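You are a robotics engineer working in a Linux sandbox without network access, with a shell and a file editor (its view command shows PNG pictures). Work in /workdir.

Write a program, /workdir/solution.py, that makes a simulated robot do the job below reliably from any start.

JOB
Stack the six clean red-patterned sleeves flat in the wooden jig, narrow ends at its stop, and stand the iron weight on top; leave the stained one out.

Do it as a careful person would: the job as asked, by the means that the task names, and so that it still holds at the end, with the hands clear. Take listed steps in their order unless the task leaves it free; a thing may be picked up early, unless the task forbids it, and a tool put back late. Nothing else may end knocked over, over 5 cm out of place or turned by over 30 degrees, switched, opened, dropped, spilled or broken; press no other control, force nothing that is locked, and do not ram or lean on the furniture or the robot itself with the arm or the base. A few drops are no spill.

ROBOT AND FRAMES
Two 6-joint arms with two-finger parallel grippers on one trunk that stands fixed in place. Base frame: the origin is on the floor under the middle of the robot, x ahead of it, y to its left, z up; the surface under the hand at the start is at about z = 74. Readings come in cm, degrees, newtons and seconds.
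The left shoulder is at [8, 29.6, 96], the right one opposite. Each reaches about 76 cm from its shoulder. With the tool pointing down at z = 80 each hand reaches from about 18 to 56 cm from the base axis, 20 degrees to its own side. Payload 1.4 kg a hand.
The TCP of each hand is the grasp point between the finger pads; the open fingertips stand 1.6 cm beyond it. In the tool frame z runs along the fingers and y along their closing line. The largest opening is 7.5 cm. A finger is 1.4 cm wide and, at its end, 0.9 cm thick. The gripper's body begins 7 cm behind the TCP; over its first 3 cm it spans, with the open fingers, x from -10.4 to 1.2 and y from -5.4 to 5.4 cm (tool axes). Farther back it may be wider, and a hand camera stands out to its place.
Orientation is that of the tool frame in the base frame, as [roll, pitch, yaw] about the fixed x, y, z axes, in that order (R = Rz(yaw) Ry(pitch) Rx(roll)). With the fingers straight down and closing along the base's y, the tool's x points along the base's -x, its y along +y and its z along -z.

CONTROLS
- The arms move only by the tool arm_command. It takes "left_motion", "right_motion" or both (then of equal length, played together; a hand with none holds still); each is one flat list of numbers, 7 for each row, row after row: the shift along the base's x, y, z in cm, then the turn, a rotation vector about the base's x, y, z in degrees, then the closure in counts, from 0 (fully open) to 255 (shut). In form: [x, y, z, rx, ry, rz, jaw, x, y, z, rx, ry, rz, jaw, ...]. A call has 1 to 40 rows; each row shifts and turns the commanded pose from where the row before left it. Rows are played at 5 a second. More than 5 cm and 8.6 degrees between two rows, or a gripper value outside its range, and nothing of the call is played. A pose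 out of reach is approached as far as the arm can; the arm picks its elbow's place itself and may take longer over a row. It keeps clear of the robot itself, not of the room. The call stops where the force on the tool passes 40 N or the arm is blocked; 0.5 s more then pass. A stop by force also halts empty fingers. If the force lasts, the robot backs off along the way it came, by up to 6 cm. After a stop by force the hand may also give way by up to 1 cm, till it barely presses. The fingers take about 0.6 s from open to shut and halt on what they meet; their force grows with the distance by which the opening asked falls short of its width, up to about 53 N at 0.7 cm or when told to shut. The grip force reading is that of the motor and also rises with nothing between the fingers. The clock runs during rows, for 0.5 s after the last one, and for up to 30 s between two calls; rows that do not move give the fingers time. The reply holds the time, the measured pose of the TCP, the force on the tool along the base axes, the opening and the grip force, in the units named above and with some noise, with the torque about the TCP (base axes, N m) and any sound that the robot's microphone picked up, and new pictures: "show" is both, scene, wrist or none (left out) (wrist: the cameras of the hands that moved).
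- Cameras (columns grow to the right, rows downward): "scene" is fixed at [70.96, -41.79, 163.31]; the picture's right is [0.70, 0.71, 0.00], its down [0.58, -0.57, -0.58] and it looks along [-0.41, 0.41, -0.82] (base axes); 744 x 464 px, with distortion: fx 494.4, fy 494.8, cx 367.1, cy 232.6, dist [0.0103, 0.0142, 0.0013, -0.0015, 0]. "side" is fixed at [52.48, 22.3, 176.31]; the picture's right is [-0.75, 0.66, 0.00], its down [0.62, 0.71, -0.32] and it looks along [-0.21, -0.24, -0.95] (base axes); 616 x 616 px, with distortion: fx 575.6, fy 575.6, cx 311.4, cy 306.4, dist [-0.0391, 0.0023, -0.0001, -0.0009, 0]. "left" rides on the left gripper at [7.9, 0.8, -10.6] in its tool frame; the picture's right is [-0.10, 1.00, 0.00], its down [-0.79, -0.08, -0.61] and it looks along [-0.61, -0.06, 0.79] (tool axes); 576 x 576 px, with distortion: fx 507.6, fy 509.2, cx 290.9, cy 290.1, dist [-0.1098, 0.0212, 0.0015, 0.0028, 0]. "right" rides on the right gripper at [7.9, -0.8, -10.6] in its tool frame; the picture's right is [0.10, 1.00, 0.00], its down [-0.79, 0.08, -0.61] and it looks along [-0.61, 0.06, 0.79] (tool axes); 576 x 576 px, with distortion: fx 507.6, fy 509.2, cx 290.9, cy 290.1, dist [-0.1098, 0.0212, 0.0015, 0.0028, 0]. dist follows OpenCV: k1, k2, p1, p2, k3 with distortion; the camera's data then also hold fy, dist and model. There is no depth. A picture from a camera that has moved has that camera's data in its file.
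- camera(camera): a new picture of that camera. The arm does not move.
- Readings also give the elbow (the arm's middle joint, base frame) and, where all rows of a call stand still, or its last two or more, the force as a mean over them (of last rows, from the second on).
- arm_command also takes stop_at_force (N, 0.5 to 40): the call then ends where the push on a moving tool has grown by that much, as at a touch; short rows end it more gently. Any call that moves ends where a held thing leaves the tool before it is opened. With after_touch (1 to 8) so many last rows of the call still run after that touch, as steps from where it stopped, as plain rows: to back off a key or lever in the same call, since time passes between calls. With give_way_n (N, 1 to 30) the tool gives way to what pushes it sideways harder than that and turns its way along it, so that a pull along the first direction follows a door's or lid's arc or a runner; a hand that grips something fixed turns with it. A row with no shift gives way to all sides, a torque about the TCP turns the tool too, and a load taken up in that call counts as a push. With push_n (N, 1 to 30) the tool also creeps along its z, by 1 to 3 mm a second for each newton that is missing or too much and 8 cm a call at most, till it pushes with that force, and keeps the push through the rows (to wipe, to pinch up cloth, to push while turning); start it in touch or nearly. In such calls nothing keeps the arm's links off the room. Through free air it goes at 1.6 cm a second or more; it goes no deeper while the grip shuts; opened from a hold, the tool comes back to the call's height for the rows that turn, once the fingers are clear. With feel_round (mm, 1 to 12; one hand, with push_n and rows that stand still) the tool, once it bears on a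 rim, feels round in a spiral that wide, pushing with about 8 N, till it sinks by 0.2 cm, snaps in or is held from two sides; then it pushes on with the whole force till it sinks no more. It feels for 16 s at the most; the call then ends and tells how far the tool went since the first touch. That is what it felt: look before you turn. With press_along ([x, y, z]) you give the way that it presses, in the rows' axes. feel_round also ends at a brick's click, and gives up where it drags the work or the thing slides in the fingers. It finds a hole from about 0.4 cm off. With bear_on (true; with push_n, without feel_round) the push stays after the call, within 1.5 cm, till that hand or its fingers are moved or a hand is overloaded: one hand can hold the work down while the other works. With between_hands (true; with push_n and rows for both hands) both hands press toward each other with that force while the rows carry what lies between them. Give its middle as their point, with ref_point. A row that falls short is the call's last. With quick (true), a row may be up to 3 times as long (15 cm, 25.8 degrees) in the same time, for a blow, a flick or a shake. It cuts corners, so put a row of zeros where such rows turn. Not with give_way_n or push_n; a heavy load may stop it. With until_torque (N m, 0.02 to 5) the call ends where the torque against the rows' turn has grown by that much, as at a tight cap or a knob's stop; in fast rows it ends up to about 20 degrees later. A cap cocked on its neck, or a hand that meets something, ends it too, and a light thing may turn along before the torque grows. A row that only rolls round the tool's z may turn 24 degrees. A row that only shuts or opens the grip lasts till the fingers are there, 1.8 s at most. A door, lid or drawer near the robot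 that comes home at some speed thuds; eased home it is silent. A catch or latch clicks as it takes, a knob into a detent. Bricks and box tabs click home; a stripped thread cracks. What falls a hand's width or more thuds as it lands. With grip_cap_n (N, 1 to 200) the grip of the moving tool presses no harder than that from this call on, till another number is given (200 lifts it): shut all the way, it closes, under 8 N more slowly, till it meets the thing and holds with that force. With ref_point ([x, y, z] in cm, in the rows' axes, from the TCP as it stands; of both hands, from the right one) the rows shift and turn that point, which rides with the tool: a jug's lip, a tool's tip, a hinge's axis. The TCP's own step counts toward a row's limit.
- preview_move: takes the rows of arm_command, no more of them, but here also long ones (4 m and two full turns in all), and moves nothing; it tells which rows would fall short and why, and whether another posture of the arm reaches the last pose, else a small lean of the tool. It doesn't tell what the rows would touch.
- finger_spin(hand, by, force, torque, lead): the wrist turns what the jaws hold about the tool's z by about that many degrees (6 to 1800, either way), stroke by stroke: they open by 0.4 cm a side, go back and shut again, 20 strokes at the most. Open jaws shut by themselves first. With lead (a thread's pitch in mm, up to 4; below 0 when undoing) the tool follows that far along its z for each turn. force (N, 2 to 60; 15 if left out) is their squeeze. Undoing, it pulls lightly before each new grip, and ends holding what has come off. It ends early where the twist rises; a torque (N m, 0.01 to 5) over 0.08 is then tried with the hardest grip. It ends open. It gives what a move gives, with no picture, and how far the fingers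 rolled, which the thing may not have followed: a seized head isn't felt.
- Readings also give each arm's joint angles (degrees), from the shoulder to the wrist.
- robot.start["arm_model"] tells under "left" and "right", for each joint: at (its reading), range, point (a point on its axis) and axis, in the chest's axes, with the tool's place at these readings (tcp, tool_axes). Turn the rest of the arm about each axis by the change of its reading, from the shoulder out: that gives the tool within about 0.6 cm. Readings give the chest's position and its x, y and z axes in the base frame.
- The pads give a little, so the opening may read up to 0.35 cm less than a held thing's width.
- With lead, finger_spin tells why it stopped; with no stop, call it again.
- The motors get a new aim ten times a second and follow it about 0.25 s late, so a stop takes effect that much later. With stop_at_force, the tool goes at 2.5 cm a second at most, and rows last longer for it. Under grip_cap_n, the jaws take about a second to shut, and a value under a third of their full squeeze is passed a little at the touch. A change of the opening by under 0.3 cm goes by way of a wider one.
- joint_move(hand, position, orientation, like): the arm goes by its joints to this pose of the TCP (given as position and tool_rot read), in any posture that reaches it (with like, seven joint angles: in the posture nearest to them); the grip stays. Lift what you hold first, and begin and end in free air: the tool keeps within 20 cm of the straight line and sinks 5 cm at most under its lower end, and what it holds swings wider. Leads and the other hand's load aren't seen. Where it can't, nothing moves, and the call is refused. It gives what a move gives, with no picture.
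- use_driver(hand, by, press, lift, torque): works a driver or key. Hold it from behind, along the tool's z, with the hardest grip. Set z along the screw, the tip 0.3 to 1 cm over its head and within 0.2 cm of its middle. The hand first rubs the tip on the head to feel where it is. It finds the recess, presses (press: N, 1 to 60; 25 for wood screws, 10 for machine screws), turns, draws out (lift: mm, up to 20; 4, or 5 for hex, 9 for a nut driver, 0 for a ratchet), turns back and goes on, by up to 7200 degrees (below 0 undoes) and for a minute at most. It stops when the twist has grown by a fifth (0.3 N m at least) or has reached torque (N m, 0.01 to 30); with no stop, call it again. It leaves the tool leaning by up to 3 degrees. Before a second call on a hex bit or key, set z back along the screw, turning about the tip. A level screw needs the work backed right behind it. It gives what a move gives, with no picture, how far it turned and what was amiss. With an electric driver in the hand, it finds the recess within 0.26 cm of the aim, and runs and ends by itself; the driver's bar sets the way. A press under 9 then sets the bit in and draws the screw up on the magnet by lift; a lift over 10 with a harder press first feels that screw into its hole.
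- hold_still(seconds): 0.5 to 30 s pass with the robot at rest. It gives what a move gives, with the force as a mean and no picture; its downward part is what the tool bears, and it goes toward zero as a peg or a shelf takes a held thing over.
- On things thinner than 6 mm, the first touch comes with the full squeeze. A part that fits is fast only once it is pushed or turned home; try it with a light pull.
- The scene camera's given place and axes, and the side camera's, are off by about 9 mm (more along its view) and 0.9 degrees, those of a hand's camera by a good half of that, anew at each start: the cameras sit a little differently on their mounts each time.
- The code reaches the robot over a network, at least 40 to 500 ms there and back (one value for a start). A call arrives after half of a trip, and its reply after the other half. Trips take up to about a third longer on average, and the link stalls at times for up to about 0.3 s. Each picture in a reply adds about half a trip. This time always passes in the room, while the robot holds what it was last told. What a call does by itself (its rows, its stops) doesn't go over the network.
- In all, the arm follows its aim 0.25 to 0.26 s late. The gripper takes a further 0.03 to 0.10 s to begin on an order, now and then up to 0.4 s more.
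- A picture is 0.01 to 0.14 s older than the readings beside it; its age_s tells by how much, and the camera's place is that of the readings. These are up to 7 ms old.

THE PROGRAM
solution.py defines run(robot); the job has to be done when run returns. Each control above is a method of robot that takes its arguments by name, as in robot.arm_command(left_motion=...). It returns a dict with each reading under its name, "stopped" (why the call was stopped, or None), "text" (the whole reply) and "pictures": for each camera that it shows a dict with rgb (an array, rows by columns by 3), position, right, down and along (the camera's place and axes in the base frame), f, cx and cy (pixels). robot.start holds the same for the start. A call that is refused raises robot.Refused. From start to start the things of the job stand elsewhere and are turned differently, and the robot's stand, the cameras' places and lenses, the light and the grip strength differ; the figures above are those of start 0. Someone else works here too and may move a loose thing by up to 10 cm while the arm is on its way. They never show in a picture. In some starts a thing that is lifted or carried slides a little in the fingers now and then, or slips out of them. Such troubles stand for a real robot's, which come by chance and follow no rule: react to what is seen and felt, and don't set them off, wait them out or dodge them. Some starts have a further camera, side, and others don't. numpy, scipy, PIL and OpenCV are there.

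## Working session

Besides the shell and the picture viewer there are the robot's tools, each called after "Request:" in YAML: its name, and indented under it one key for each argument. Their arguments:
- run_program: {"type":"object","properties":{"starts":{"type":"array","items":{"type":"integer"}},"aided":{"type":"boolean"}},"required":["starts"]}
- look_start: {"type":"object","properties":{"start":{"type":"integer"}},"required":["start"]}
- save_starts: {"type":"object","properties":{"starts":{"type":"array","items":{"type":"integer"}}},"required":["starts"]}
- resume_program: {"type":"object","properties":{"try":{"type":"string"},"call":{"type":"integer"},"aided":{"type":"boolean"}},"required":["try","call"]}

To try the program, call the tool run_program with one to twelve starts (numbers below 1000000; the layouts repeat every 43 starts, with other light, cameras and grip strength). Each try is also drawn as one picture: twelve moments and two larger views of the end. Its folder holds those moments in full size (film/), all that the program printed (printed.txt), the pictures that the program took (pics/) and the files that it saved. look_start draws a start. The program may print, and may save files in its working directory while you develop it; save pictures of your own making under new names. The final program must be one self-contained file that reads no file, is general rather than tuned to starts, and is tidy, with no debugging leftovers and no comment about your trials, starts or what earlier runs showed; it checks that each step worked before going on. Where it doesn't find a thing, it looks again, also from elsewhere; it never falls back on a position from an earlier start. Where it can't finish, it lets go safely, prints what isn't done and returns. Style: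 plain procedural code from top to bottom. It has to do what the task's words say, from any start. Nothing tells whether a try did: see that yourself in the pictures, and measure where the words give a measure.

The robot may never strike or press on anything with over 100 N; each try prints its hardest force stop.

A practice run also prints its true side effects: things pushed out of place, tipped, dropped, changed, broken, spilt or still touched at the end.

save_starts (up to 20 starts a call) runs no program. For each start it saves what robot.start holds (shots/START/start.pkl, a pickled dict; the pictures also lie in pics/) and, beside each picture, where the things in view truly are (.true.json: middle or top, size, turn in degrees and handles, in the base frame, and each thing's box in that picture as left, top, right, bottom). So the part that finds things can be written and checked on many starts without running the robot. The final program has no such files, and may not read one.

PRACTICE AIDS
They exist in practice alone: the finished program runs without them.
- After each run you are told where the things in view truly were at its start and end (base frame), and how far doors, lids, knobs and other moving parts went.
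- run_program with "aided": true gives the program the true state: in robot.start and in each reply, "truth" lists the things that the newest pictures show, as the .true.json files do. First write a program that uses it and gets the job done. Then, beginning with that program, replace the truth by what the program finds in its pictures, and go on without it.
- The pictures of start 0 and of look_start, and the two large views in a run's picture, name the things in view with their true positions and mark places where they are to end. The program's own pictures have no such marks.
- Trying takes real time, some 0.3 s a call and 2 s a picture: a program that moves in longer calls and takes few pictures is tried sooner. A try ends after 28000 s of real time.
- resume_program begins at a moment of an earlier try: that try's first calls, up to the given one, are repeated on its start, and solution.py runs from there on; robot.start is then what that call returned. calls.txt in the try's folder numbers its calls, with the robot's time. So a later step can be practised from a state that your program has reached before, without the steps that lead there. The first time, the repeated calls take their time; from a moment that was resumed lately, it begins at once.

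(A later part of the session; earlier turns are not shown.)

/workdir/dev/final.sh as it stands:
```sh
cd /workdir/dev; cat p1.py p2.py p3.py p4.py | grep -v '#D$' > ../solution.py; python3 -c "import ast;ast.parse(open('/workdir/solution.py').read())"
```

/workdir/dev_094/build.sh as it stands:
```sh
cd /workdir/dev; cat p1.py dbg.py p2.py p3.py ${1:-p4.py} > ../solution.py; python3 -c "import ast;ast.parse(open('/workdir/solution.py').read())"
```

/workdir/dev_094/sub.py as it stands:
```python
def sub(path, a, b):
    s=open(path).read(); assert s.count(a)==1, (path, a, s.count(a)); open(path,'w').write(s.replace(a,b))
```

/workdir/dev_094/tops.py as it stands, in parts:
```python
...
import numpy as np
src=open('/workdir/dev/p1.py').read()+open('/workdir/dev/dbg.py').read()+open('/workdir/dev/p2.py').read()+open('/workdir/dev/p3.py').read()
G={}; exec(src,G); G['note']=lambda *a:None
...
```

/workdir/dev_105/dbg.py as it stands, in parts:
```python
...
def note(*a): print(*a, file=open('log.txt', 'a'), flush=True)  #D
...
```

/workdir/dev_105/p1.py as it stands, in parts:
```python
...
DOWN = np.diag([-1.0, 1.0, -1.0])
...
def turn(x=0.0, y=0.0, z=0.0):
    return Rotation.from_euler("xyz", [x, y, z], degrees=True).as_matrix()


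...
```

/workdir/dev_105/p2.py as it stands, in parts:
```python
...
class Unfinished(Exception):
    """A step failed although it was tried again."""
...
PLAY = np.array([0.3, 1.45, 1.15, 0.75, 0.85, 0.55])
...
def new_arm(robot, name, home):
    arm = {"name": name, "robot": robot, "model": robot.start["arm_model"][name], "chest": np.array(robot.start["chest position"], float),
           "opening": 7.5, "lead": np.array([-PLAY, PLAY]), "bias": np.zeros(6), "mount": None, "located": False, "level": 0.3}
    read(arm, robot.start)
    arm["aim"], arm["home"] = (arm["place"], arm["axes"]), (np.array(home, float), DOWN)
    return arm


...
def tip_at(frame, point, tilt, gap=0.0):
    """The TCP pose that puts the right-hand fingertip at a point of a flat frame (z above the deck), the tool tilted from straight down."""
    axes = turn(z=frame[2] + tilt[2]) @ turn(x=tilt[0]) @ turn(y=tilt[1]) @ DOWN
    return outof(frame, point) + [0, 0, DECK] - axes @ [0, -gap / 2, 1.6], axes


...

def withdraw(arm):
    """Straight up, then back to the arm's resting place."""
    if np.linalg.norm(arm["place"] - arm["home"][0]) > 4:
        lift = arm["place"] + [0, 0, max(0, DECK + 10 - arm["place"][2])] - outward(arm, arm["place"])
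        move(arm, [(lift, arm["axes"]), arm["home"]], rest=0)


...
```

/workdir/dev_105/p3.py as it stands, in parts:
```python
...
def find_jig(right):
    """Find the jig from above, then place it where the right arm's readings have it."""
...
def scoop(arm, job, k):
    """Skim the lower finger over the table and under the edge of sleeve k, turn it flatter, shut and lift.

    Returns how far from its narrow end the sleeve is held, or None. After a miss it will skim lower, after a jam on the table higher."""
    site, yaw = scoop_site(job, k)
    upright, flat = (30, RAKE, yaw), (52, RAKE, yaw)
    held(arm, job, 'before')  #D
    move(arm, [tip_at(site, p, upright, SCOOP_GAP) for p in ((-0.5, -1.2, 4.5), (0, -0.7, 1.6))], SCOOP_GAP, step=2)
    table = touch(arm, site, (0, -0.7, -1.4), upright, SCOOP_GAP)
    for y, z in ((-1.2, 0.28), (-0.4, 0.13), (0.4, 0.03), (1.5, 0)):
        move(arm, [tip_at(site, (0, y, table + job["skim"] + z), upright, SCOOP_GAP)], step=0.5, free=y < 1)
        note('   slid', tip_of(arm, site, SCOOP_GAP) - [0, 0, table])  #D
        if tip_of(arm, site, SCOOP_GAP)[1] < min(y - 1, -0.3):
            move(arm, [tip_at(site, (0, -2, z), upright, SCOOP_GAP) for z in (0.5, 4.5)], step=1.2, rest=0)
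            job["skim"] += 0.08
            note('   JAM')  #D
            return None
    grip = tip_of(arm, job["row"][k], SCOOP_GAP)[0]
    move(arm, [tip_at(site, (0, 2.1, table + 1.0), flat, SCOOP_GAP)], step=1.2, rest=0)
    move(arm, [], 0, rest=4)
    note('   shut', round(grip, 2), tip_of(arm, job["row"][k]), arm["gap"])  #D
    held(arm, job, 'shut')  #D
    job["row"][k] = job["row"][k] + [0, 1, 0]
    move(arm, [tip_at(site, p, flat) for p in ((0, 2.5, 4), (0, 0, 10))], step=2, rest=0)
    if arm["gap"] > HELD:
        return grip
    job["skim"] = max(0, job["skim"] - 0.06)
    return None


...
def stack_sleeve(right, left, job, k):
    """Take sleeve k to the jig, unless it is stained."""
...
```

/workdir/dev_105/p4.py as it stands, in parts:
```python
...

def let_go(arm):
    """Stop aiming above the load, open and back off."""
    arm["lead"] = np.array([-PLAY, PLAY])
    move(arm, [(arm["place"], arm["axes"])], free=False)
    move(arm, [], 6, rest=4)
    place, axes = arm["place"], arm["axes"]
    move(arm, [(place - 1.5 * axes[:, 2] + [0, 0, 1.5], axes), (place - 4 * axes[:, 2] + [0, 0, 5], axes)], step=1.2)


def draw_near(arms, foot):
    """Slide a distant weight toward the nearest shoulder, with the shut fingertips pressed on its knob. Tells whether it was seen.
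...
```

View /workdir/dev/a.png

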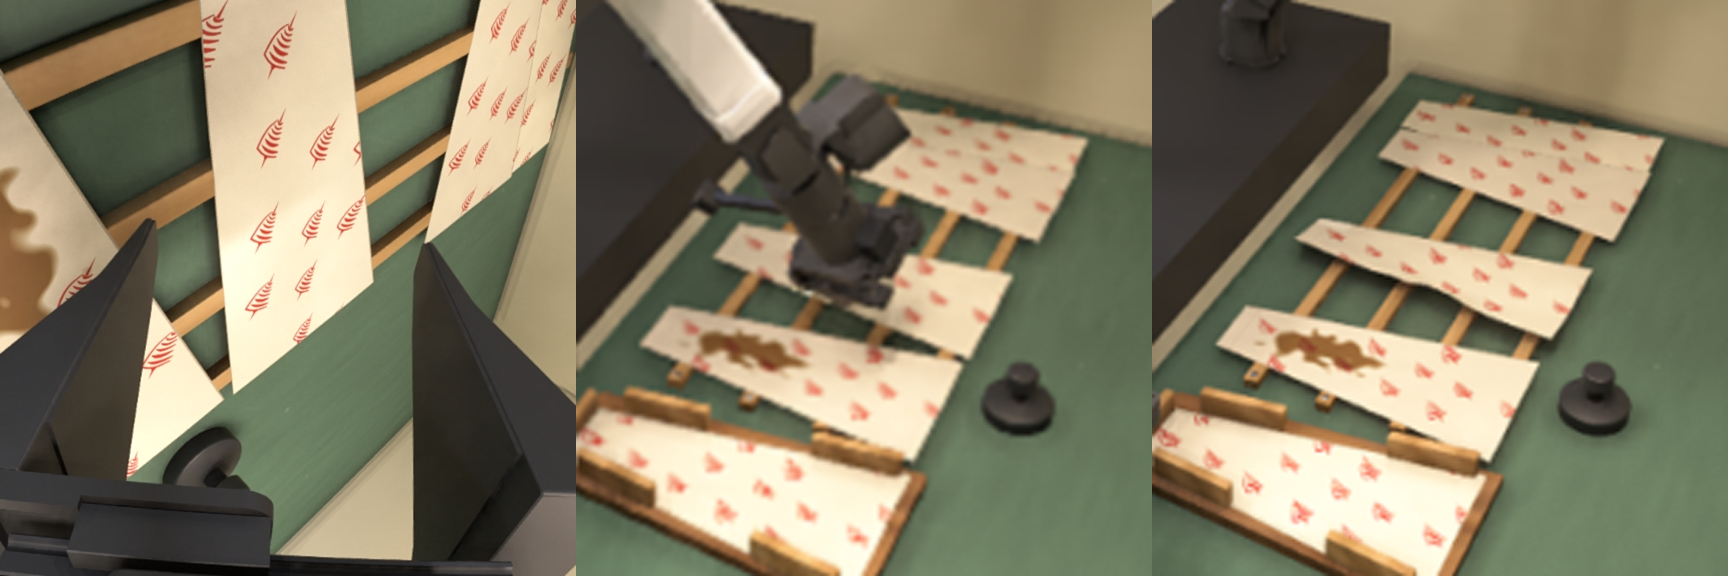

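```bash
cd /workdir && python3 - <<'E'
import sys; sys.path.insert(0,'/workdir/dev')
from sub import sub
let_go='''def let_go(arm):
    """Stop aiming above the load, open and back off."""
    arm["lead"] = np.array([-PLAY, PLAY])
    move(arm, [(arm["place"], arm["axes"])], free=False)
    move(arm, [], 6, rest=4)
    place, axes = arm["place"], arm["axes"]
    move(arm, [(place - 1.5 * axes[:, 2] + [0, 0, 1.5], axes), (place - 4 * axes[:, 2] + [0, 0, 5], axes)], step=1.2)


'''
sub('/workdir/dev/p4.py',let_go,'')
sub('/workdir/dev/p2.py','def withdraw(arm):',let_go+'def withdraw(arm):')
p='/workdir/dev/p3.py'
sub(p,'''    move(arm, [tip_at(site, p, flat) for p in ((0, 2.5, 4), (0, 0, 10))], step=2, rest=0)
''','''    try:
        move(arm, [tip_at(site, p, flat) for p in ((0, 2.5, 4), (0, 0, 10))], step=2, rest=0, stalls=2)
    except Unfinished:
        let_go(arm)
        return None
''')
sub(p,'''    Returns how far from its narrow end the sleeve is held, or None. After a miss it will skim lower, after a jam on the table higher."""''',
'''    Returns how far from its narrow end the sleeve is held, or None. After a miss it will skim lower, after a jam on the table higher.
    A sleeve that does not come up is let go."""''')
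E
cat > dev/p4_block.py <<'E'


real_move, FAULT = move, {'n': 0}
def move(arm, poses, *a, **k):
    if k.get('stalls') == 2 and k.get('step') == 2:
        FAULT['n'] += 1
        if FAULT['n'] % 2:
            place, axes = arm['place'], arm['axes']
            tip = place + 1.6 * axes[:, 2]
            bent = turn(x=-22) @ axes if FAULT['n'] == 1 else turn(y=22) @ turn(x=-15) @ axes
            real_move(arm, [(tip - 1.6 * bent[:, 2] - [0, 0, 0.8], bent), (place, axes)], step=1.5)
            note('   FAULT', FAULT['n'])
            raise Unfinished('forced')
    return real_move(arm, poses, *a, **k)


def run(robot):
    right, left = new_arm(robot, "right", (27, -45, 98)), new_arm(robot, "left", (30, 29, 98))
    withdraw(left)
    withdraw(right)
    job = find_jig(right)
    left["home"] = np.array([32, job["jig"][1] + 54, 99]), DOWN
    withdraw(left)
    for k in range(2):
        note('SLEEVE', k)
        stack_sleeve(right, left, job, k)
    withdraw(right)
E
sh dev/build.sh 'p4.py p4_block.py'
```

```text
(no output)
```

Request:
run_program:
  starts: [11011,31,34]
  aided: true

```text
start 11011: the program ran to its end; ended at 161 s after 102 calls; force stops 0; side effects: none; picture: runs/109_start11011/film.png
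truly, at the start (base frame, cm): red-patterned sleeve middle [33.4, 44.2, 75.0]; red-patterned sleeve middle [33.7, 36.9, 75.0]; red-patterned sleeve middle [34.0, 30.1, 75.0]; red-patterned sleeve middle [33.4, 22.9, 75.0]; red-patterned sleeve middle [34.0, 8.9, 75.0]; red-patterned sleeve middle [33.4, 1.8, 75.0]; round iron weight middle [51.8, 5.4, 76.3], turned -63.0 degrees; red locking key middle [31.5, -32.0, 75.0], turned -98.0 degrees; red locking key middle [23.5, -32.0, 75.0], turned -83.0 degrees; stained red-patterned sleeve middle [33.7, 16.1, 75.0]; spit picture block middle [42.8, -36.5, 75.2], turned -2.0 degrees; letter r block middle [42.8, -43.0, 75.2], turned -96.0 degrees; steel printing frame middle [26.0, -49.5, 74.9], turned -90.0 degrees; letter a block middle [42.8, -30.0, 75.2], turned -87.0 degrees; letter o block middle [50.5, -35.6, 75.2], turned -85.0 degrees; letter a block middle [50.5, -41.1, 75.2], turned 88.0 degrees
truly, at the end (base frame, cm): red-patterned sleeve middle [33.4, 44.2, 75.0]; red-patterned sleeve middle [33.7, 36.9, 75.0]; red-patterned sleeve middle [34.0, 30.0, 75.0]; red-patterned sleeve middle [33.4, 22.7, 75.0]; red-patterned sleeve middle [33.9, -15.1, 75.3]; red-patterned sleeve middle [33.5, -14.5, 75.2]; round iron weight middle [51.8, 5.4, 76.3], turned -63.0 degrees; steel printing frame middle [26.0, -49.5, 74.9], turned -90.0 degrees; red locking key middle [23.5, -32.0, 75.0], turned -83.0 degrees; red locking key middle [31.5, -32.0, 75.0], turned -98.0 degrees; letter r block middle [42.8, -43.0, 75.2], turned -96.0 degrees; spit picture block middle [42.8, -36.5, 75.2], turned -2.0 degrees; letter a block middle [42.8, -30.0, 75.2], turned -87.0 degrees; yellow spacing bar middle [28.5,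 -67.0, 74.6], turned 2.0 degrees; letter s block middle [50.5, -46.7, 75.2], turned -93.0 degrees; letter a block middle [50.5, -41.1, 75.2], turned 88.0 degrees

start 31: the program ran to its end; ended at 125 s after 92 calls; force stops 0; side effects: none; picture: runs/109_start31/film.png
truly, at the start (base frame, cm): red-patterned sleeve middle [43.4, 44.2, 75.0]; red-patterned sleeve middle [43.7, 36.9, 75.0]; red-patterned sleeve middle [44.0, 30.1, 75.0]; red-patterned sleeve middle [43.4, 22.9, 75.0]; red-patterned sleeve middle [44.0, 9.0, 75.0]; red-patterned sleeve middle [43.4, 1.9, 75.0]; round iron weight middle [70.8, -1.4, 76.3], turned -155.0 degrees; red locking key middle [33.5, -32.0, 75.0], turned -83.0 degrees; steel printing frame middle [36.0, -49.5, 74.9], turned -90.0 degrees; red locking key middle [41.5, -32.0, 75.0], turned -98.0 degrees; letter r block middle [52.8, -43.0, 75.2], turned -96.0 degrees; spit picture block middle [52.8, -36.5, 75.2], turned -2.0 degrees; stained red-patterned sleeve middle [43.7, 16.2, 75.0]; letter a block middle [52.8, -30.0, 75.2], turned -87.0 degrees; yellow spacing bar middle [38.5, -67.0, 74.6], turned 2.0 degrees; letter a block middle [60.5, -41.1, 75.2], turned 88.0 degrees
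truly, at the end (base frame, cm): red-patterned sleeve middle [43.4, 44.2, 75.0]; red-patterned sleeve middle [43.7, 36.9, 75.0]; red-patterned sleeve middle [44.0, 30.1, 75.0]; red-patterned sleeve middle [43.4, 22.9, 75.0]; red-patterned sleeve middle [43.4, -15.0, 75.3]; red-patterned sleeve middle [43.5, -14.7, 75.2]; round iron weight middle [70.8, -1.4, 76.3], turned -155.0 degrees; steel printing frame middle [36.0, -49.5, 74.9], turned -90.0 degrees; red locking key middle [33.5, -32.0, 75.0], turned -83.0 degrees; red locking key middle [41.5, -32.0, 75.0], turned -98.0 degrees; yellow spacing bar middle [38.5, -67.0, 74.6], turned 2.0 degrees; letter r block middle [52.8, -43.0, 75.2], turned -96.0 degrees; stained red-patterned sleeve middle [43.2, 15.7, 75.0]; spit picture block middle [52.8, -36.5, 75.2], turned -2.0 degrees; letter a block middle [52.8, -30.0, 75.2], turned -87.0 degrees; letter s block middle [60.5, -46.7, 75.2], turned -93.0 degrees

start 34: the program ran to its end; ended at 143 s after 90 calls; force stops 0; side effects: none; picture: runs/109_start34/film.png
truly, at the start (base frame, cm): red-patterned sleeve middle [38.4, 34.2, 75.0]; red-patterned sleeve middle [38.7, 26.9, 75.0]; red-patterned sleeve middle [39.0, 20.1, 75.0]; red-patterned sleeve middle [38.4, 12.9, 75.0]; red-patterned sleeve middle [39.0, -1.0, 75.0]; red-patterned sleeve middle [38.4, -8.1, 75.0]; round iron weight middle [62.9, -14.9, 76.3], turned 82.0 degrees; red locking key middle [28.5, -42.0, 75.0], turned -83.0 degrees; red locking key middle [36.5, -42.0, 75.0], turned -98.0 degrees; stained red-patterned sleeve middle [38.7, 6.2, 75.0]; steel printing frame middle [31.0, -59.5, 74.9], turned -90.0 degrees; spit picture block middle [47.8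, -46.5, 75.2], turned -2.0 degrees; letter a block middle [47.8, -40.0, 75.2], turned -87.0 degrees; letter r block middle [47.8, -53.0, 75.2], turned -96.0 degrees; letter o block middle [55.5, -45.5, 75.2], turned -85.0 degrees; letter a block middle [55.5, -51.1, 75.2], turned 88.0 degrees
truly, at the end (base frame, cm): red-patterned sleeve middle [38.4, 34.2, 75.0]; red-patterned sleeve middle [38.7, 26.9, 75.0]; red-patterned sleeve middle [39.0, 20.1, 75.0]; red-patterned sleeve middle [38.4, 12.9, 75.0]; red-patterned sleeve middle [38.6, -24.8, 75.3]; red-patterned sleeve middle [38.6, -24.4, 75.2]; round iron weight middle [62.9, -14.9, 76.3], turned 82.0 degrees; red locking key middle [28.5, -42.0, 75.0], turned -83.0 degrees; red locking key middle [36.5, -42.0, 75.0], turned -98.0 degrees; steel printing frame middle [31.0, -59.5, 74.9], turned -90.0 degrees; spit picture block middle [47.8, -46.5, 75.2], turned -2.0 degrees; letter a block middle [47.8, -40.0, 75.2], turned -87.0 degrees; letter r block middle [47.8, -53.0, 75.2], turned -96.0 degrees; stained red-patterned sleeve middle [38.3, 6.5, 75.0]; letter o block middle [55.5, -45.5, 75.2], turned -85.0 degrees; letter a block middle [55.5, -51.1, 75.2], turned 88.0 degrees
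```

```bash
cd /workdir; sh dev/final.sh; diff final_106.py solution.py; for s in 11011 31 34; do echo "== $s"; grep -E "^SLEEVE|FAULT|   sleeve|   shut|faults|TRUE laid|JAM|HOOKED|stopped in" runs/109_start$s/log.txt | cut -c1-150; done
```

```text
494a495,503
> def let_go(arm):
>     """Stop aiming above the load, open and back off."""
>     arm["lead"] = np.array([-PLAY, PLAY])
>     move(arm, [(arm["place"], arm["axes"])], free=False)
>     move(arm, [], 6, rest=4)
>     place, axes = arm["place"], arm["axes"]
>     move(arm, [(place - 1.5 * axes[:, 2] + [0, 0, 1.5], axes), (place - 4 * axes[:, 2] + [0, 0, 5], axes)], step=1.2)
> 
> 
713c722,723
<     Returns how far from its narrow end the sleeve is held, or None. After a miss it will skim lower, after a jam on the table higher."""
---
>     Returns how far from its narrow end the sleeve is held, or None. After a miss it will skim lower, after a jam on the table higher.
>     A sleeve that does not come up is let go."""
728c738,742
<     move(arm, [tip_at(site, p, flat) for p in ((0, 2.5, 4), (0, 0, 10))], step=2, rest=0)
---
>     try:
>         move(arm, [tip_at(site, p, flat) for p in ((0, 2.5, 4), (0, 0, 10))], step=2, rest=0, stalls=2)
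>     except Unfinished:
>         let_go(arm)
>         return None
957,965d970
< 
< 
< def let_go(arm):
<     """Stop aiming above the load, open and back off."""
<     arm["lead"] = np.array([-PLAY, PLAY])
<     move(arm, [(arm["place"], arm["axes"])], free=False)
<     move(arm, [], 6, rest=4)
<     place, axes = arm["place"], arm["axes"]
<     move(arm, [(place - 1.5 * axes[:, 2] + [0, 0, 1.5], axes), (place - 4 * axes[:, 2] + [0, 0, 5], axes)], step=1.2)
== 11011
SLEEVE 0
   sleeve 0 [-0.21 16.56 -1.01] [-0.03 -0.05 -0.02  0.29 -0.12 -0.01] 111 [0.97 0.99] blot 0.0
   shut 15.55 [15.21 -2.53  1.44] 0.14
   FAULT 1
   sleeve 0 [-0.37 18.17 -0.98] [-0.02 -0.04 -0.05  0.29 -0.19 -0.04] 160 [0.97 0.94] blot 0.0
   shut 15.42 [15.56 -2.44  1.68] 0.15
     TRUE laid [-0.  -0.2 -0.2] z0.4
   faults [0.   0.02 0.   0.01] [-0.15 -0.15 -0.15 -0.05 -0.05 -0.05 -0.05  0.05  0.05]
SLEEVE 1
   sleeve 1 [ 0.24 23.97 -0.36] [ 0.    0.04  0.01 -0.2   0.04 -0.07] 145 [0.99 0.99] blot 0.0
   shut 15.15 [15.39 -2.07  1.87] 0.13
   FAULT 3
   sleeve 1 [ 0.72 26.36 -2.43] [ 0.    0.01 -0.   -0.17 -0.01 -0.09] 151 [1.  0.9] blot 0.0
   shut 14.87 [14.59 -2.4   1.46] 0.15
     TRUE laid [ 0.8 -0.6 -0. ] z0.7 [-0.  -0.3  0.6] z0.4
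   faults [0.01 0.   0.01 0.02] [0.75 0.75 0.75 0.85 0.75 0.75 0.85 0.85 0.85]
   faults [0.03 0.   0.01 0.02] [0.45 0.45 0.45 0.45 0.45 0.45 0.45 0.55 0.55]
== 31
SLEEVE 0
   sleeve 0 [-0.16 16.51 -0.89] [ 0.   -0.    0.1  -0.15  0.22  0.04] 113 [0.97 0.99] blot 0.0
   shut 15.91 [15.52 -2.35  1.63] 0.12
   FAULT 1
   sleeve 0 [-0.08 17.01  3.62] [ 0.01  0.04  0.02 -0.23  0.1   0.03] 146 [0.98 0.99] blot 0.0
   shut 15.25 [15.02 -2.3   1.37] 0.14
     TRUE laid [ 0.  -0.5  0.4] z0.3
   faults [0.   0.01 0.   0.01] [-0.15 -0.15 -0.05 -0.05 -0.05 -0.05  0.05  0.05  0.05]
SLEEVE 1
   sleeve 1 [ 0.11 24.45 -2.98] [ 0.01  0.11 -0.01 -0.49  0.01 -0.26] 122 [1.   0.99] blot 0.0
   shut 15.47 [15.4  -2.28  1.84] 0.16
   FAULT 3
   sleeve 1 [ 0.3  25.13 -3.1 ] [ 0.    0.01  0.01 -0.15  0.03 -0.12] 116 [1. 1.] blot 0.0
   shut 15.37 [15.1  -2.34  1.39] 0.15
     TRUE laid [-0.1 -0.5  0. ] z0.5 [-0.1 -0.5  1.1] z0.3
   faults [0.01 0.   0.01 0.01] [-0.05 -0.05  0.05 -0.05  0.05  0.05  0.05  0.15  0.15]
== 34
SLEEVE 0
   sleeve 0 [-0.15 16.55 -1.06] [-0.    0.01  0.03 -0.12  0.06  0.02] 131 [0.98 0.99] blot 0.0
   shut 15.16 [15.38 -2.05  2.19] 0.14
   FAULT 1
   sleeve 0 [-0.14 18.01 -0.98] [-0.    0.01  0.01 -0.05  0.01  0.01] 166 [0.97 0.98] blot 0.0
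   shut 15.63 [15.03 -2.41  2.11] 0.14
     TRUE laid [ 0.2 -0.1  0.6] z0.4
   faults [0.   0.01 0.   0.01] [0.05 0.05 0.05 0.05 0.15 0.15 0.05 0.15 0.15]
SLEEVE 1
   sleeve 1 [ 0.25 23.16 -4.68] [ 0.01  0.05  0.02 -0.17  0.06 -0.11] 99 [0.96 0.99] blot 0.0
   shut 15.26 [15.07 -2.27  1.84] 0.18
   FAULT 3
   sleeve 1 [ 0.19 24.75 -6.09] [-0.   -0.01 -0.02 -0.07 -0.06 -0.  ] 138 [0.97 0.99] blot 0.0
   shut 15.45 [14.95 -2.2   1.86] 0.14
     TRUE laid [ 0.1 -0.6  1.1] z0.6 [ 0.1 -0.2  1.1] z0.3
   faults [0.05 0.   0.01 0.01] [0.35 0.25 0.25 0.15 0.25 0.25 0.25 0.15 0.15]
```

```bash
cd /workdir && cp solution.py final_110.py; grep -cE "note\(|snap\(|truth|dump\(|held\(|DEBUG|FAULT|open\(|#D" solution.py; tail -24 solution.py
```

```text
0
def clear_away(arm):
    if arm["opening"] == 0 and arm["gap"] > HELD:
        set_down(arm)
        let_go(arm)
    withdraw(arm)


def run(robot):
    right, left = new_arm(robot, "right", (27, -45, 98)), new_arm(robot, "left", (30, 29, 98))
    undone = "stacking the clean sleeves and standing the weight on them"
    try:
        withdraw(left)
        withdraw(right)
        job = find_jig(right)
        stack_sleeves(right, left, job)
        undone = "standing the weight on the stack"
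        place_weight((right, left), job)
    except (Unfinished, robot.Refused) as reason:
        print("Not done: %s, because %s." % (undone, reason))
    for arm in (right, left):
        try:
            clear_away(arm)
        except (Unfinished, robot.Refused) as reason:
            print("Not done: taking the %s hand clear, because %s." % (arm["name"], reason))
```

Request:
run_program:
  starts: [11011,12012,13013,14014,15015,16016,17017,18018,19019,20020,21021,22022]

```text
start 11011: the program ran to its end; ended at 555 s after 289 calls; force stops 0; side effects: none; picture: runs/110_start11011/film.png
truly, at the start (base frame, cm): red-patterned sleeve middle [33.4, 44.2, 75.0]; red-patterned sleeve middle [33.7, 36.9, 75.0]; red-patterned sleeve middle [34.0, 30.1, 75.0]; red-patterned sleeve middle [33.4, 22.9, 75.0]; red-patterned sleeve middle [34.0, 8.9, 75.0]; red-patterned sleeve middle [33.4, 1.8, 75.0]; round iron weight middle [51.8, 5.4, 76.3], turned -63.0 degrees; red locking key middle [31.5, -32.0, 75.0], turned -98.0 degrees; red locking key middle [23.5, -32.0, 75.0], turned -83.0 degrees; stained red-patterned sleeve middle [33.7, 16.1, 75.0]; spit picture block middle [42.8, -36.5, 75.2], turned -2.0 degrees; letter r block middle [42.8, -43.0, 75.2], turned -96.0 degrees; steel printing frame middle [26.0, -49.5, 74.9], turned -90.0 degrees; letter a block middle [42.8, -30.0, 75.2], turned -87.0 degrees; letter o block middle [50.5, -35.6, 75.2], turned -85.0 degrees; letter a block middle [50.5, -41.1, 75.2], turned 88.0 degrees
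truly, at the end (base frame, cm): red-patterned sleeve middle [33.5, -14.8, 75.7]; red-patterned sleeve middle [33.4, -14.6, 75.5]; red-patterned sleeve middle [33.5, -14.9, 75.4]; red-patterned sleeve middle [33.4, -14.7, 75.4]; red-patterned sleeve middle [33.5, -14.6, 75.3]; red-patterned sleeve middle [33.4, -14.2, 75.2]; round iron weight middle [32.8, -14.3, 77.8], turned -58.0 degrees; steel printing frame middle [26.0, -49.5, 74.9], turned -90.0 degrees; red locking key middle [23.5, -32.0, 75.0], turned -83.0 degrees; red locking key middle [31.5, -32.0, 75.0], turned -98.0 degrees; letter r block middle [42.8, -43.0, 75.2], turned -96.0 degrees; spit picture block middle [42.8, -36.5, 75.2], turned -2.0 degrees; yellow spacing bar middle [28.5, -67.0, 74.6], turned 2.0 degrees; letter a block middle [42.8, -30.0, 75.2], turned -87.0 degrees; letter s block middle [50.5, -46.7, 75.2], turned -93.0 degrees; letter a block middle [50.5, -41.1, 75.2], turned 88.0 degrees

start 12012: the program ran to its end; ended at 550 s after 297 calls; force stops 0; side effects: none; picture: runs/110_start12012/film.png
truly, at the start (base frame, cm): red-patterned sleeve middle [33.4, 49.2, 75.0]; red-patterned sleeve middle [33.7, 41.9, 75.0]; red-patterned sleeve middle [34.0, 35.1, 75.0]; red-patterned sleeve middle [33.4, 27.9, 75.0]; red-patterned sleeve middle [34.0, 13.9, 75.0]; red-patterned sleeve middle [33.4, 6.8, 75.0]; round iron weight middle [55.2, -6.8, 76.3], turned -95.0 degrees; steel printing frame middle [26.0, -44.5, 74.9], turned -90.0 degrees; red locking key middle [31.5, -27.0, 75.0], turned -98.0 degrees; letter r block middle [42.8, -38.0, 75.2], turned -96.0 degrees; red locking key middle [23.5, -27.0, 75.0], turned -83.0 degrees;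 spit picture block middle [42.8, -31.5, 75.2], turned -2.0 degrees; letter a block middle [42.8, -25.0, 75.2], turned -87.0 degrees; letter a block middle [50.5, -36.1, 75.2], turned 88.0 degrees; letter s block middle [50.5, -41.7, 75.2], turned -93.0 degrees; letter o block middle [50.5, -30.6, 75.2], turned -85.0 degrees
truly, at the end (base frame, cm): red-patterned sleeve middle [33.7, -9.9, 75.6]; red-patterned sleeve middle [33.5, -9.8, 75.5]; red-patterned sleeve middle [33.5, -9.4, 75.4]; red-patterned sleeve middle [33.5, -9.8, 75.3]; red-patterned sleeve middle [33.4, -9.6, 75.3]; red-patterned sleeve middle [33.6, -9.5, 75.2]; round iron weight middle [32.7, -9.6, 77.8], turned -81.0 degrees; steel printing frame middle [26.0, -44.5, 74.9], turned -90.0 degrees; letter r block middle [42.8, -38.0, 75.2], turned -96.0 degrees; red locking key middle [23.5, -27.0, 75.0], turned -83.0 degrees; red locking key middle [31.5, -27.0, 75.0], turned -98.0 degrees; yellow spacing bar middle [28.5, -62.0, 74.6], turned 2.0 degrees; spit picture block middle [42.8, -31.5, 75.2], turned -2.0 degrees; letter s block middle [50.5, -41.7, 75.2], turned -93.0 degrees; spit picture block middle [50.5, -47.3, 75.2], turned 3.0 degrees; stained red-patterned sleeve middle [32.5, 21.2, 75.0]

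start 13013: the program ran to its end; ended at 545 s after 261 calls; force stops 0; side effects: none; picture: runs/110_start13013/film.png
truly, at the start (base frame, cm): red-patterned sleeve middle [43.4, 39.2, 75.0]; red-patterned sleeve middle [43.7, 31.9, 75.0]; red-patterned sleeve middle [44.0, 25.1, 75.0]; red-patterned sleeve middle [43.4, 17.9, 75.0]; red-patterned sleeve middle [44.0, 3.9, 75.0]; red-patterned sleeve middle [43.4, -3.2, 75.0]; round iron weight middle [68.5, -23.0, 76.3], turned 19.0 degrees; red locking key middle [33.5, -37.0, 75.0], turned -83.0 degrees; steel printing frame middle [36.0, -54.5, 74.9], turned -90.0 degrees; red locking key middle [41.5, -37.0, 75.0], turned -98.0 degrees; stained red-patterned sleeve middle [43.7, 11.1, 75.0]; spit picture block middle [52.8, -41.5, 75.2], turned -2.0 degrees; letter r block middle [52.8, -48.0, 75.2], turned -96.0 degrees; letter a block middle [52.8, -35.0, 75.2], turned -87.0 degrees; yellow spacing bar middle [38.5, -72.0, 74.6], turned 2.0 degrees; letter a block middle [60.5, -46.1, 75.2], turned 88.0 degrees
truly, at the end (base frame, cm): red-patterned sleeve middle [43.5, -19.8, 75.5]; red-patterned sleeve middle [43.4, -20.0, 75.5]; red-patterned sleeve middle [43.4, -19.9, 75.4]; red-patterned sleeve middle [43.4, -19.4, 75.3]; red-patterned sleeve middle [43.4, -20.0, 75.3]; red-patterned sleeve middle [43.6, -19.6, 75.2]; round iron weight middle [43.0, -19.2, 77.8], turned 28.0 degrees; red locking key middle [33.5, -37.0, 75.0], turned -83.0 degrees; steel printing frame middle [36.0, -54.5, 74.9], turned -90.0 degrees; red locking key middle [41.5, -37.0, 75.0], turned -98.0 degrees; spit picture block middle [52.8, -41.5, 75.2], turned -2.0 degrees; letter r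 block middle [52.8, -48.0, 75.2], turned -96.0 degrees; stained red-patterned sleeve middle [43.2, 11.0, 75.0]; letter a block middle [52.8, -35.0, 75.2], turned -87.0 degrees; yellow spacing bar middle [38.5, -72.0, 74.6], turned 2.0 degrees; letter a block middle [60.5, -46.1, 75.2], turned 88.0 degrees

start 14014: the program ran to its end; ended at 479 s after 264 calls; force stops 0; side effects: none; picture: runs/110_start14014/film.png
truly, at the start (base frame, cm): red-patterned sleeve middle [33.4, 34.2, 75.0]; red-patterned sleeve middle [33.7, 26.9, 75.0]; red-patterned sleeve middle [34.0, 20.1, 75.0]; red-patterned sleeve middle [33.4, 12.9, 75.0]; red-patterned sleeve middle [34.0, -1.1, 75.0]; red-patterned sleeve middle [33.4, -8.2, 75.0]; round iron weight middle [57.0, -8.2, 76.3], turned 161.0 degrees; red locking key middle [31.5, -42.0, 75.0], turned -98.0 degrees; red locking key middle [23.5, -42.0, 75.0], turned -83.0 degrees; spit picture block middle [42.8, -46.5, 75.2], turned -2.0 degrees; steel printing frame middle [26.0, -59.5, 74.9], turned -90.0 degrees; letter a block middle [42.8, -40.0, 75.2], turned -87.0 degrees; letter r block middle [42.8, -53.0, 75.2], turned -96.0 degrees; stained red-patterned sleeve middle [33.7, 6.1, 75.0]; letter o block middle [50.5, -45.6, 75.2], turned -85.0 degrees; letter m block middle [50.5, -40.0, 75.2], turned -94.0 degrees
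truly, at the end (base frame, cm): red-patterned sleeve middle [33.7, -24.5, 75.5]; red-patterned sleeve middle [33.4, -24.5, 75.5]; red-patterned sleeve middle [33.4, -24.6, 75.4]; red-patterned sleeve middle [33.4, -24.3, 75.3]; red-patterned sleeve middle [33.4, -24.5, 75.3]; red-patterned sleeve middle [33.5, -24.4, 75.2]; round iron weight middle [32.3, -24.2, 77.8], turned -176.0 degrees; red locking key middle [23.5, -42.0, 75.0], turned -83.0 degrees; red locking key middle [31.5, -42.0, 75.0], turned -98.0 degrees; steel printing frame middle [26.0, -59.5, 74.9], turned -90.0 degrees; spit picture block middle [42.8, -46.5, 75.2], turned -2.0 degrees; letter a block middle [42.8, -40.0, 75.2], turned -87.0 degrees; letter r block middle [42.8, -53.0, 75.2], turned -96.0 degrees; letter o block middle [50.5, -45.6, 75.2], turned -85.0 degrees; letter a block middle [50.5, -51.1, 75.2], turned 88.0 degrees; letter m block middle [50.5, -40.0, 75.2], turned -94.0 degrees

start 15015: the program ran to its end; ended at 464 s after 239 calls; force stops 0; side effects: none; picture: runs/110_start15015/film.png
truly, at the start (base frame, cm): red-patterned sleeve middle [33.4, 39.2, 75.0]; red-patterned sleeve middle [33.7, 31.9, 75.0]; red-patterned sleeve middle [34.0, 25.1, 75.0]; red-patterned sleeve middle [33.4, 17.9, 75.0]; red-patterned sleeve middle [34.0, 4.0, 75.0]; red-patterned sleeve middle [33.4, -3.2, 75.0]; round iron weight middle [63.4, -16.2, 76.3], turned 140.0 degrees; stained red-patterned sleeve middle [33.7, 11.1, 75.0]; red locking key middle [31.5, -37.0, 75.0], turned -98.0 degrees; red locking key middle [23.5, -37.0, 75.0], turned -83.0 degrees; steel printing frame middle [26.0, -54.5, 74.9], turned -90.0 degrees; spit picture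 block middle [42.8, -41.5, 75.2], turned -2.0 degrees; letter r block middle [42.8, -48.0, 75.2], turned -96.0 degrees; letter a block middle [42.8, -35.0, 75.2], turned -87.0 degrees; letter o block middle [50.5, -40.6, 75.2], turned -85.0 degrees; letter a block middle [50.5, -46.1, 75.2], turned 88.0 degrees
truly, at the end (base frame, cm): red-patterned sleeve middle [33.5, -19.5, 75.5]; red-patterned sleeve middle [33.5, -19.5, 75.5]; red-patterned sleeve middle [33.5, -19.5, 75.4]; red-patterned sleeve middle [33.4, -19.8, 75.3]; red-patterned sleeve middle [33.4, -19.7, 75.3]; red-patterned sleeve middle [33.6, -19.6, 75.2]; round iron weight middle [33.4, -18.9, 77.8], turned 173.0 degrees; red locking key middle [23.5, -37.0, 75.0], turned -83.0 degrees; red locking key middle [31.5, -37.0, 75.0], turned -98.0 degrees; steel printing frame middle [26.0, -54.5, 74.9], turned -90.0 degrees; letter r block middle [42.8, -48.0, 75.2], turned -96.0 degrees; spit picture block middle [42.8, -41.5, 75.2], turned -2.0 degrees; letter a block middle [42.8, -35.0, 75.2], turned -87.0 degrees; letter a block middle [50.5, -46.1, 75.2], turned 88.0 degrees; letter o block middle [50.5, -40.6, 75.2], turned -85.0 degrees; letter s block middle [50.5, -51.7, 75.2], turned -93.0 degrees

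start 16016: the program ran to its end; ended at 428 s after 252 calls; force stops 1, the hardest at 40 N; side effects: none; picture: runs/110_start16016/film.png
truly, at the start (base frame, cm): red-patterned sleeve middle [33.4, 39.2, 75.0]; red-patterned sleeve middle [33.7, 31.9, 75.0]; red-patterned sleeve middle [34.0, 25.1, 75.0]; red-patterned sleeve middle [33.4, 17.9, 75.0]; red-patterned sleeve middle [34.0, 3.9, 75.0]; red-patterned sleeve middle [33.4, -3.2, 75.0]; round iron weight middle [58.4, -16.3, 76.3], turned -80.0 degrees; red locking key middle [31.5, -37.0, 75.0], turned -98.0 degrees; red locking key middle [23.5, -37.0, 75.0], turned -83.0 degrees; stained red-patterned sleeve middle [33.7, 11.1, 75.0]; steel printing frame middle [26.0, -54.5, 74.9], turned -90.0 degrees; spit picture block middle [42.8, -41.5, 75.2], turned -2.0 degrees; letter r block middle [42.8, -48.0, 75.2], turned -96.0 degrees; letter a block middle [42.8, -35.0, 75.2], turned -87.0 degrees; letter o block middle [50.5, -40.6, 75.2], turned -85.0 degrees; letter a block middle [50.5, -46.1, 75.2], turned 88.0 degrees
truly, at the end (base frame, cm): red-patterned sleeve middle [33.5, -19.9, 75.5]; red-patterned sleeve middle [33.5, -19.3, 75.5]; red-patterned sleeve middle [33.5, -19.6, 75.4]; red-patterned sleeve middle [33.5, -19.8, 75.3]; red-patterned sleeve middle [33.5, -19.9, 75.3]; red-patterned sleeve middle [33.4, -19.4, 75.2]; round iron weight middle [32.4, -20.0, 77.8], turned -49.0 degrees; red locking key middle [23.5, -37.0, 75.0], turned -83.0 degrees; red locking key middle [31.5, -37.0, 75.0], turned -98.0 degrees; steel printing frame middle [26.0, -54.5, 74.9], turned -90.0 degrees; spit picture block middle [42.8, -41.5, 75.2], turned -2.0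 degrees; letter r block middle [42.8, -48.0, 75.2], turned -96.0 degrees; letter a block middle [42.8, -35.0, 75.2], turned -87.0 degrees; letter a block middle [50.5, -46.1, 75.2], turned 88.0 degrees; letter o block middle [50.5, -40.6, 75.2], turned -85.0 degrees; stained red-patterned sleeve middle [33.6, 11.0, 75.0]

start 17017: the program ran to its end; ended at 546 s after 330 calls; force stops 0; side effects: none; picture: runs/110_start17017/film.png
truly, at the start (base frame, cm): red-patterned sleeve middle [33.4, 39.2, 75.0]; red-patterned sleeve middle [33.7, 31.9, 75.0]; red-patterned sleeve middle [34.0, 25.1, 75.0]; red-patterned sleeve middle [33.4, 17.9, 75.0]; red-patterned sleeve middle [34.0, 4.0, 75.0]; red-patterned sleeve middle [33.4, -3.2, 75.0]; round iron weight middle [54.7, -9.7, 76.3], turned 164.0 degrees; red locking key middle [31.5, -37.0, 75.0], turned -98.0 degrees; red locking key middle [23.5, -37.0, 75.0], turned -83.0 degrees; spit picture block middle [42.8, -41.5, 75.2], turned -2.0 degrees; steel printing frame middle [26.0, -54.5, 74.9], turned -90.0 degrees; letter a block middle [42.8, -35.0, 75.2], turned -87.0 degrees; letter r block middle [42.8, -48.0, 75.2], turned -96.0 degrees; stained red-patterned sleeve middle [33.7, 11.1, 75.0]; letter o block middle [50.5, -40.6, 75.2], turned -85.0 degrees; letter a block middle [50.5, -46.1, 75.2], turned 88.0 degrees
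truly, at the end (base frame, cm): red-patterned sleeve middle [33.5, -19.6, 75.5]; red-patterned sleeve middle [33.5, -19.8, 75.5]; red-patterned sleeve middle [33.6, -19.5, 75.4]; red-patterned sleeve middle [33.6, -19.8, 75.3]; red-patterned sleeve middle [33.4, -19.5, 75.3]; red-patterned sleeve middle [33.5, -19.8, 75.2]; round iron weight middle [31.9, -20.0, 77.8], turned -173.0 degrees; red locking key middle [31.5, -37.0, 75.0], turned -98.0 degrees; red locking key middle [23.5, -37.0, 75.0], turned -83.0 degrees; steel printing frame middle [26.0, -54.5, 74.9], turned -90.0 degrees; spit picture block middle [42.8, -41.5, 75.2], turned -2.0 degrees; letter r block middle [42.8, -48.0, 75.2], turned -96.0 degrees; letter a block middle [42.8, -35.0, 75.2], turned -87.0 degrees; letter o block middle [50.5, -40.6, 75.2], turned -85.0 degrees; letter a block middle [50.5, -46.1, 75.2], turned 88.0 degrees; letter m block middle [50.5, -35.0, 75.2], turned -94.0 degrees

start 18018: the program ran to its end; ended at 523 s after 275 calls; force stops 0; side effects: none; picture: runs/110_start18018/film.png
truly, at the start (base frame, cm): red-patterned sleeve middle [43.4, 39.2, 75.0]; red-patterned sleeve middle [43.7, 31.9, 75.0]; red-patterned sleeve middle [44.0, 25.1, 75.0]; red-patterned sleeve middle [43.4, 17.9, 75.0]; red-patterned sleeve middle [44.0, 4.0, 75.0]; red-patterned sleeve middle [43.4, -3.1, 75.0]; round iron weight middle [63.7, -15.8, 76.3], turned -59.0 degrees; red locking key middle [33.5, -37.0, 75.0], turned -83.0 degrees; stained red-patterned sleeve middle [43.7, 11.2, 75.0]; steel printing frame middle [36.0, -54.5, 74.9], turned -90.0 degrees; red locking key middle [41.5, -37.0, 75.0], turned -98.0 degrees; spit picture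 block middle [52.8, -41.5, 75.2], turned -2.0 degrees; letter r block middle [52.8, -48.0, 75.2], turned -96.0 degrees; letter a block middle [52.8, -35.0, 75.2], turned -87.0 degrees; yellow spacing bar middle [38.5, -72.0, 74.6], turned 2.0 degrees; letter a block middle [60.5, -46.1, 75.2], turned 88.0 degrees
truly, at the end (base frame, cm): red-patterned sleeve middle [43.4, -19.8, 75.5]; red-patterned sleeve middle [43.5, -19.9, 75.5]; red-patterned sleeve middle [43.5, -19.7, 75.4]; red-patterned sleeve middle [43.4, -19.9, 75.3]; red-patterned sleeve middle [43.4, -19.8, 75.3]; red-patterned sleeve middle [43.4, -19.5, 75.2]; round iron weight middle [43.8, -19.1, 77.8], turned -58.0 degrees; red locking key middle [33.5, -37.0, 75.0], turned -83.0 degrees; steel printing frame middle [36.0, -54.5, 74.9], turned -90.0 degrees; red locking key middle [41.5, -37.0, 75.0], turned -98.0 degrees; letter r block middle [52.8, -48.0, 75.2], turned -96.0 degrees; spit picture block middle [52.8, -41.5, 75.2], turned -2.0 degrees; stained red-patterned sleeve middle [43.2, 10.8, 75.0]; letter a block middle [52.8, -35.0, 75.2], turned -87.0 degrees; letter a block middle [60.5, -46.1, 75.2], turned 88.0 degrees; letter o block middle [60.5, -40.5, 75.2], turned -85.0 degrees

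start 19019: the program ran to its end; ended at 512 s after 292 calls; force stops 0; side effects: none; picture: runs/110_start19019/film.png
truly, at the start (base frame, cm): red-patterned sleeve middle [43.4, 49.2, 75.0]; red-patterned sleeve middle [43.7, 41.9, 75.0]; red-patterned sleeve middle [44.0, 35.1, 75.0]; red-patterned sleeve middle [43.4, 27.9, 75.0]; red-patterned sleeve middle [44.0, 13.9, 75.0]; red-patterned sleeve middle [43.4, 6.8, 75.0]; round iron weight middle [64.6, 9.7, 76.3], turned 29.0 degrees; steel printing frame middle [36.0, -44.5, 74.9], turned -90.0 degrees; red locking key middle [33.5, -27.0, 75.0], turned -83.0 degrees; red locking key middle [41.5, -27.0, 75.0], turned -98.0 degrees; stained red-patterned sleeve middle [43.7, 21.1, 75.0]; letter r block middle [52.8, -38.0, 75.2], turned -96.0 degrees; spit picture block middle [52.8, -31.5, 75.2], turned -2.0 degrees; letter a block middle [52.8, -25.0, 75.2], turned -87.0 degrees; yellow spacing bar middle [38.5, -62.0, 74.6], turned 2.0 degrees; letter a block middle [60.5, -36.1, 75.2], turned 88.0 degrees
truly, at the end (base frame, cm): red-patterned sleeve middle [43.6, -9.7, 75.5]; red-patterned sleeve middle [43.5, -9.9, 75.5]; red-patterned sleeve middle [43.5, -9.8, 75.4]; red-patterned sleeve middle [43.5, -9.9, 75.3]; red-patterned sleeve middle [43.5, -9.9, 75.3]; red-patterned sleeve middle [43.5, -9.6, 75.2]; round iron weight middle [42.2, -9.8, 77.8], turned 1.0 degrees; steel printing frame middle [36.0, -44.5, 74.9], turned -90.0 degrees; red locking key middle [33.5, -27.0, 75.0], turned -83.0 degrees; yellow spacing bar middle [38.5, -62.0, 74.6], turned 2.0 degrees; red locking key middle [41.5, -27.0, 75.0], turned -98.0 degrees; stained red-patterned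 sleeve middle [43.2, 20.4, 75.0]; letter r block middle [52.8, -38.0, 75.2], turned -96.0 degrees; spit picture block middle [52.8, -31.5, 75.2], turned -2.0 degrees; letter a block middle [52.8, -25.0, 75.2], turned -87.0 degrees; spit picture block middle [60.5, -47.3, 75.2], turned 3.0 degrees

start 20020: the program ran to its end; ended at 522 s after 272 calls; force stops 1, the hardest at 40 N; side effects: none; picture: runs/110_start20020/film.png
truly, at the start (base frame, cm): red-patterned sleeve middle [43.4, 44.2, 75.0]; red-patterned sleeve middle [43.7, 36.9, 75.0]; red-patterned sleeve middle [44.0, 30.1, 75.0]; red-patterned sleeve middle [43.4, 22.9, 75.0]; red-patterned sleeve middle [44.0, 9.0, 75.0]; red-patterned sleeve middle [43.4, 1.9, 75.0]; round iron weight middle [63.6, -21.0, 76.3], turned 118.0 degrees; steel printing frame middle [36.0, -49.5, 74.9], turned -90.0 degrees; red locking key middle [33.5, -32.0, 75.0], turned -83.0 degrees; stained red-patterned sleeve middle [43.7, 16.2, 75.0]; red locking key middle [41.5, -32.0, 75.0], turned -98.0 degrees; letter r block middle [52.8, -43.0, 75.2], turned -96.0 degrees; spit picture block middle [52.8, -36.5, 75.2], turned -2.0 degrees; letter a block middle [52.8, -30.0, 75.2], turned -87.0 degrees; yellow spacing bar middle [38.5, -67.0, 74.6], turned 2.0 degrees; letter a block middle [60.5, -41.1, 75.2], turned 88.0 degrees
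truly, at the end (base frame, cm): red-patterned sleeve middle [43.5, -14.7, 75.5]; red-patterned sleeve middle [43.5, -14.6, 75.5]; red-patterned sleeve middle [43.5, -14.5, 75.4]; red-patterned sleeve middle [43.5, -14.7, 75.4]; red-patterned sleeve middle [43.4, -14.8, 75.3]; red-patterned sleeve middle [43.5, -14.7, 75.2]; round iron weight middle [43.1, -14.4, 77.8], turned 131.0 degrees; steel printing frame middle [36.0, -49.5, 74.9], turned -90.0 degrees; red locking key middle [33.5, -32.0, 75.0], turned -83.0 degrees; red locking key middle [41.5, -32.0, 75.0], turned -98.0 degrees; yellow spacing bar middle [38.5, -67.0, 74.6], turned 2.0 degrees; letter r block middle [52.8, -43.0, 75.2], turned -96.0 degrees; spit picture block middle [52.8, -36.5, 75.2], turned -2.0 degrees; stained red-patterned sleeve middle [43.4, 15.7, 75.0]; letter a block middle [52.8, -30.0, 75.2], turned -87.0 degrees; letter s block middle [60.5, -46.7, 75.2], turned -93.0 degrees

start 21021: the program ran to its end; ended at 491 s after 290 calls; force stops 0; side effects: none; picture: runs/110_start21021/film.png
truly, at the start (base frame, cm): red-patterned sleeve middle [43.4, 44.2, 75.0]; red-patterned sleeve middle [43.7, 36.9, 75.0]; red-patterned sleeve middle [44.0, 30.1, 75.0]; red-patterned sleeve middle [43.4, 22.9, 75.0]; red-patterned sleeve middle [44.0, 9.0, 75.0]; red-patterned sleeve middle [43.4, 1.9, 75.0]; round iron weight middle [70.3, -13.0, 76.3], turned -29.0 degrees; stained red-patterned sleeve middle [43.7, 16.2, 75.0]; red locking key middle [33.5, -32.0, 75.0], turned -83.0 degrees; steel printing frame middle [36.0, -49.5, 74.9], turned -90.0 degrees; red locking key middle [41.5, -32.0, 75.0], turned -98.0 degrees; letter r block middle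 [52.8, -43.0, 75.2], turned -96.0 degrees; spit picture block middle [52.8, -36.5, 75.2], turned -2.0 degrees; letter a block middle [52.8, -30.0, 75.2], turned -87.0 degrees; yellow spacing bar middle [38.5, -67.0, 74.6], turned 2.0 degrees; letter a block middle [60.5, -41.1, 75.2], turned 88.0 degrees
truly, at the end (base frame, cm): red-patterned sleeve middle [44.0, -15.1, 75.5]; red-patterned sleeve middle [43.5, -14.8, 75.5]; red-patterned sleeve middle [43.5, -14.7, 75.4]; red-patterned sleeve middle [43.4, -14.9, 75.3]; red-patterned sleeve middle [43.5, -14.9, 75.3]; red-patterned sleeve middle [43.5, -14.8, 75.2]; round iron weight middle [43.3, -14.0, 77.8], turned -21.0 degrees; steel printing frame middle [36.0, -49.5, 74.9], turned -90.0 degrees; red locking key middle [33.5, -32.0, 75.0], turned -83.0 degrees; red locking key middle [41.5, -32.0, 75.0], turned -98.0 degrees; letter r block middle [52.8, -43.0, 75.2], turned -96.0 degrees; yellow spacing bar middle [38.5, -67.0, 74.6], turned 2.0 degrees; spit picture block middle [52.8, -36.5, 75.2], turned -2.0 degrees; stained red-patterned sleeve middle [43.7, 15.9, 75.0]; letter a block middle [52.8, -30.0, 75.2], turned -87.0 degrees; letter s block middle [60.5, -46.7, 75.2], turned -93.0 degrees

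start 22022: the program ran to its end; ended at 514 s after 274 calls; force stops 0; side effects: none; picture: runs/110_start22022/film.png
truly, at the start (base frame, cm): red-patterned sleeve middle [38.4, 39.2, 75.0]; red-patterned sleeve middle [38.7, 31.9, 75.0]; red-patterned sleeve middle [39.0, 25.1, 75.0]; red-patterned sleeve middle [38.4, 17.9, 75.0]; red-patterned sleeve middle [39.0, 4.0, 75.0]; red-patterned sleeve middle [38.4, -3.1, 75.0]; round iron weight middle [63.2, -19.2, 76.3], turned -78.0 degrees; red locking key middle [28.5, -37.0, 75.0], turned -83.0 degrees; red locking key middle [36.5, -37.0, 75.0], turned -98.0 degrees; steel printing frame middle [31.0, -54.5, 74.9], turned -90.0 degrees; stained red-patterned sleeve middle [38.7, 11.2, 75.0]; spit picture block middle [47.8, -41.5, 75.2], turned -2.0 degrees; letter r block middle [47.8, -48.0, 75.2], turned -96.0 degrees; letter a block middle [47.8, -35.0, 75.2], turned -87.0 degrees; letter a block middle [55.5, -46.1, 75.2], turned 88.0 degrees; letter o block middle [55.5, -40.5, 75.2], turned -85.0 degrees
truly, at the end (base frame, cm): red-patterned sleeve middle [38.5, -19.6, 75.5]; red-patterned sleeve middle [38.5, -19.7, 75.5]; red-patterned sleeve middle [38.5, -19.9, 75.4]; red-patterned sleeve middle [38.6, -19.6, 75.3]; red-patterned sleeve middle [38.5, -19.9, 75.3]; red-patterned sleeve middle [38.4, -19.3, 75.2]; round iron weight middle [38.3, -19.6, 77.8], turned -70.0 degrees; red locking key middle [28.5, -37.0, 75.0], turned -83.0 degrees; steel printing frame middle [31.0, -54.5, 74.9], turned -90.0 degrees; red locking key middle [36.5, -37.0, 75.0], turned -98.0 degrees; letter r block middle [47.8, -48.0, 75.2], turned -96.0 degrees; spit picture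 block middle [47.8, -41.5, 75.2], turned -2.0 degrees; letter a block middle [47.8, -35.0, 75.2], turned -87.0 degrees; stained red-patterned sleeve middle [38.6, 10.6, 75.0]; letter a block middle [55.5, -46.1, 75.2], turned 88.0 degrees; letter s block middle [55.5, -51.7, 75.2], turned -93.0 degrees
```

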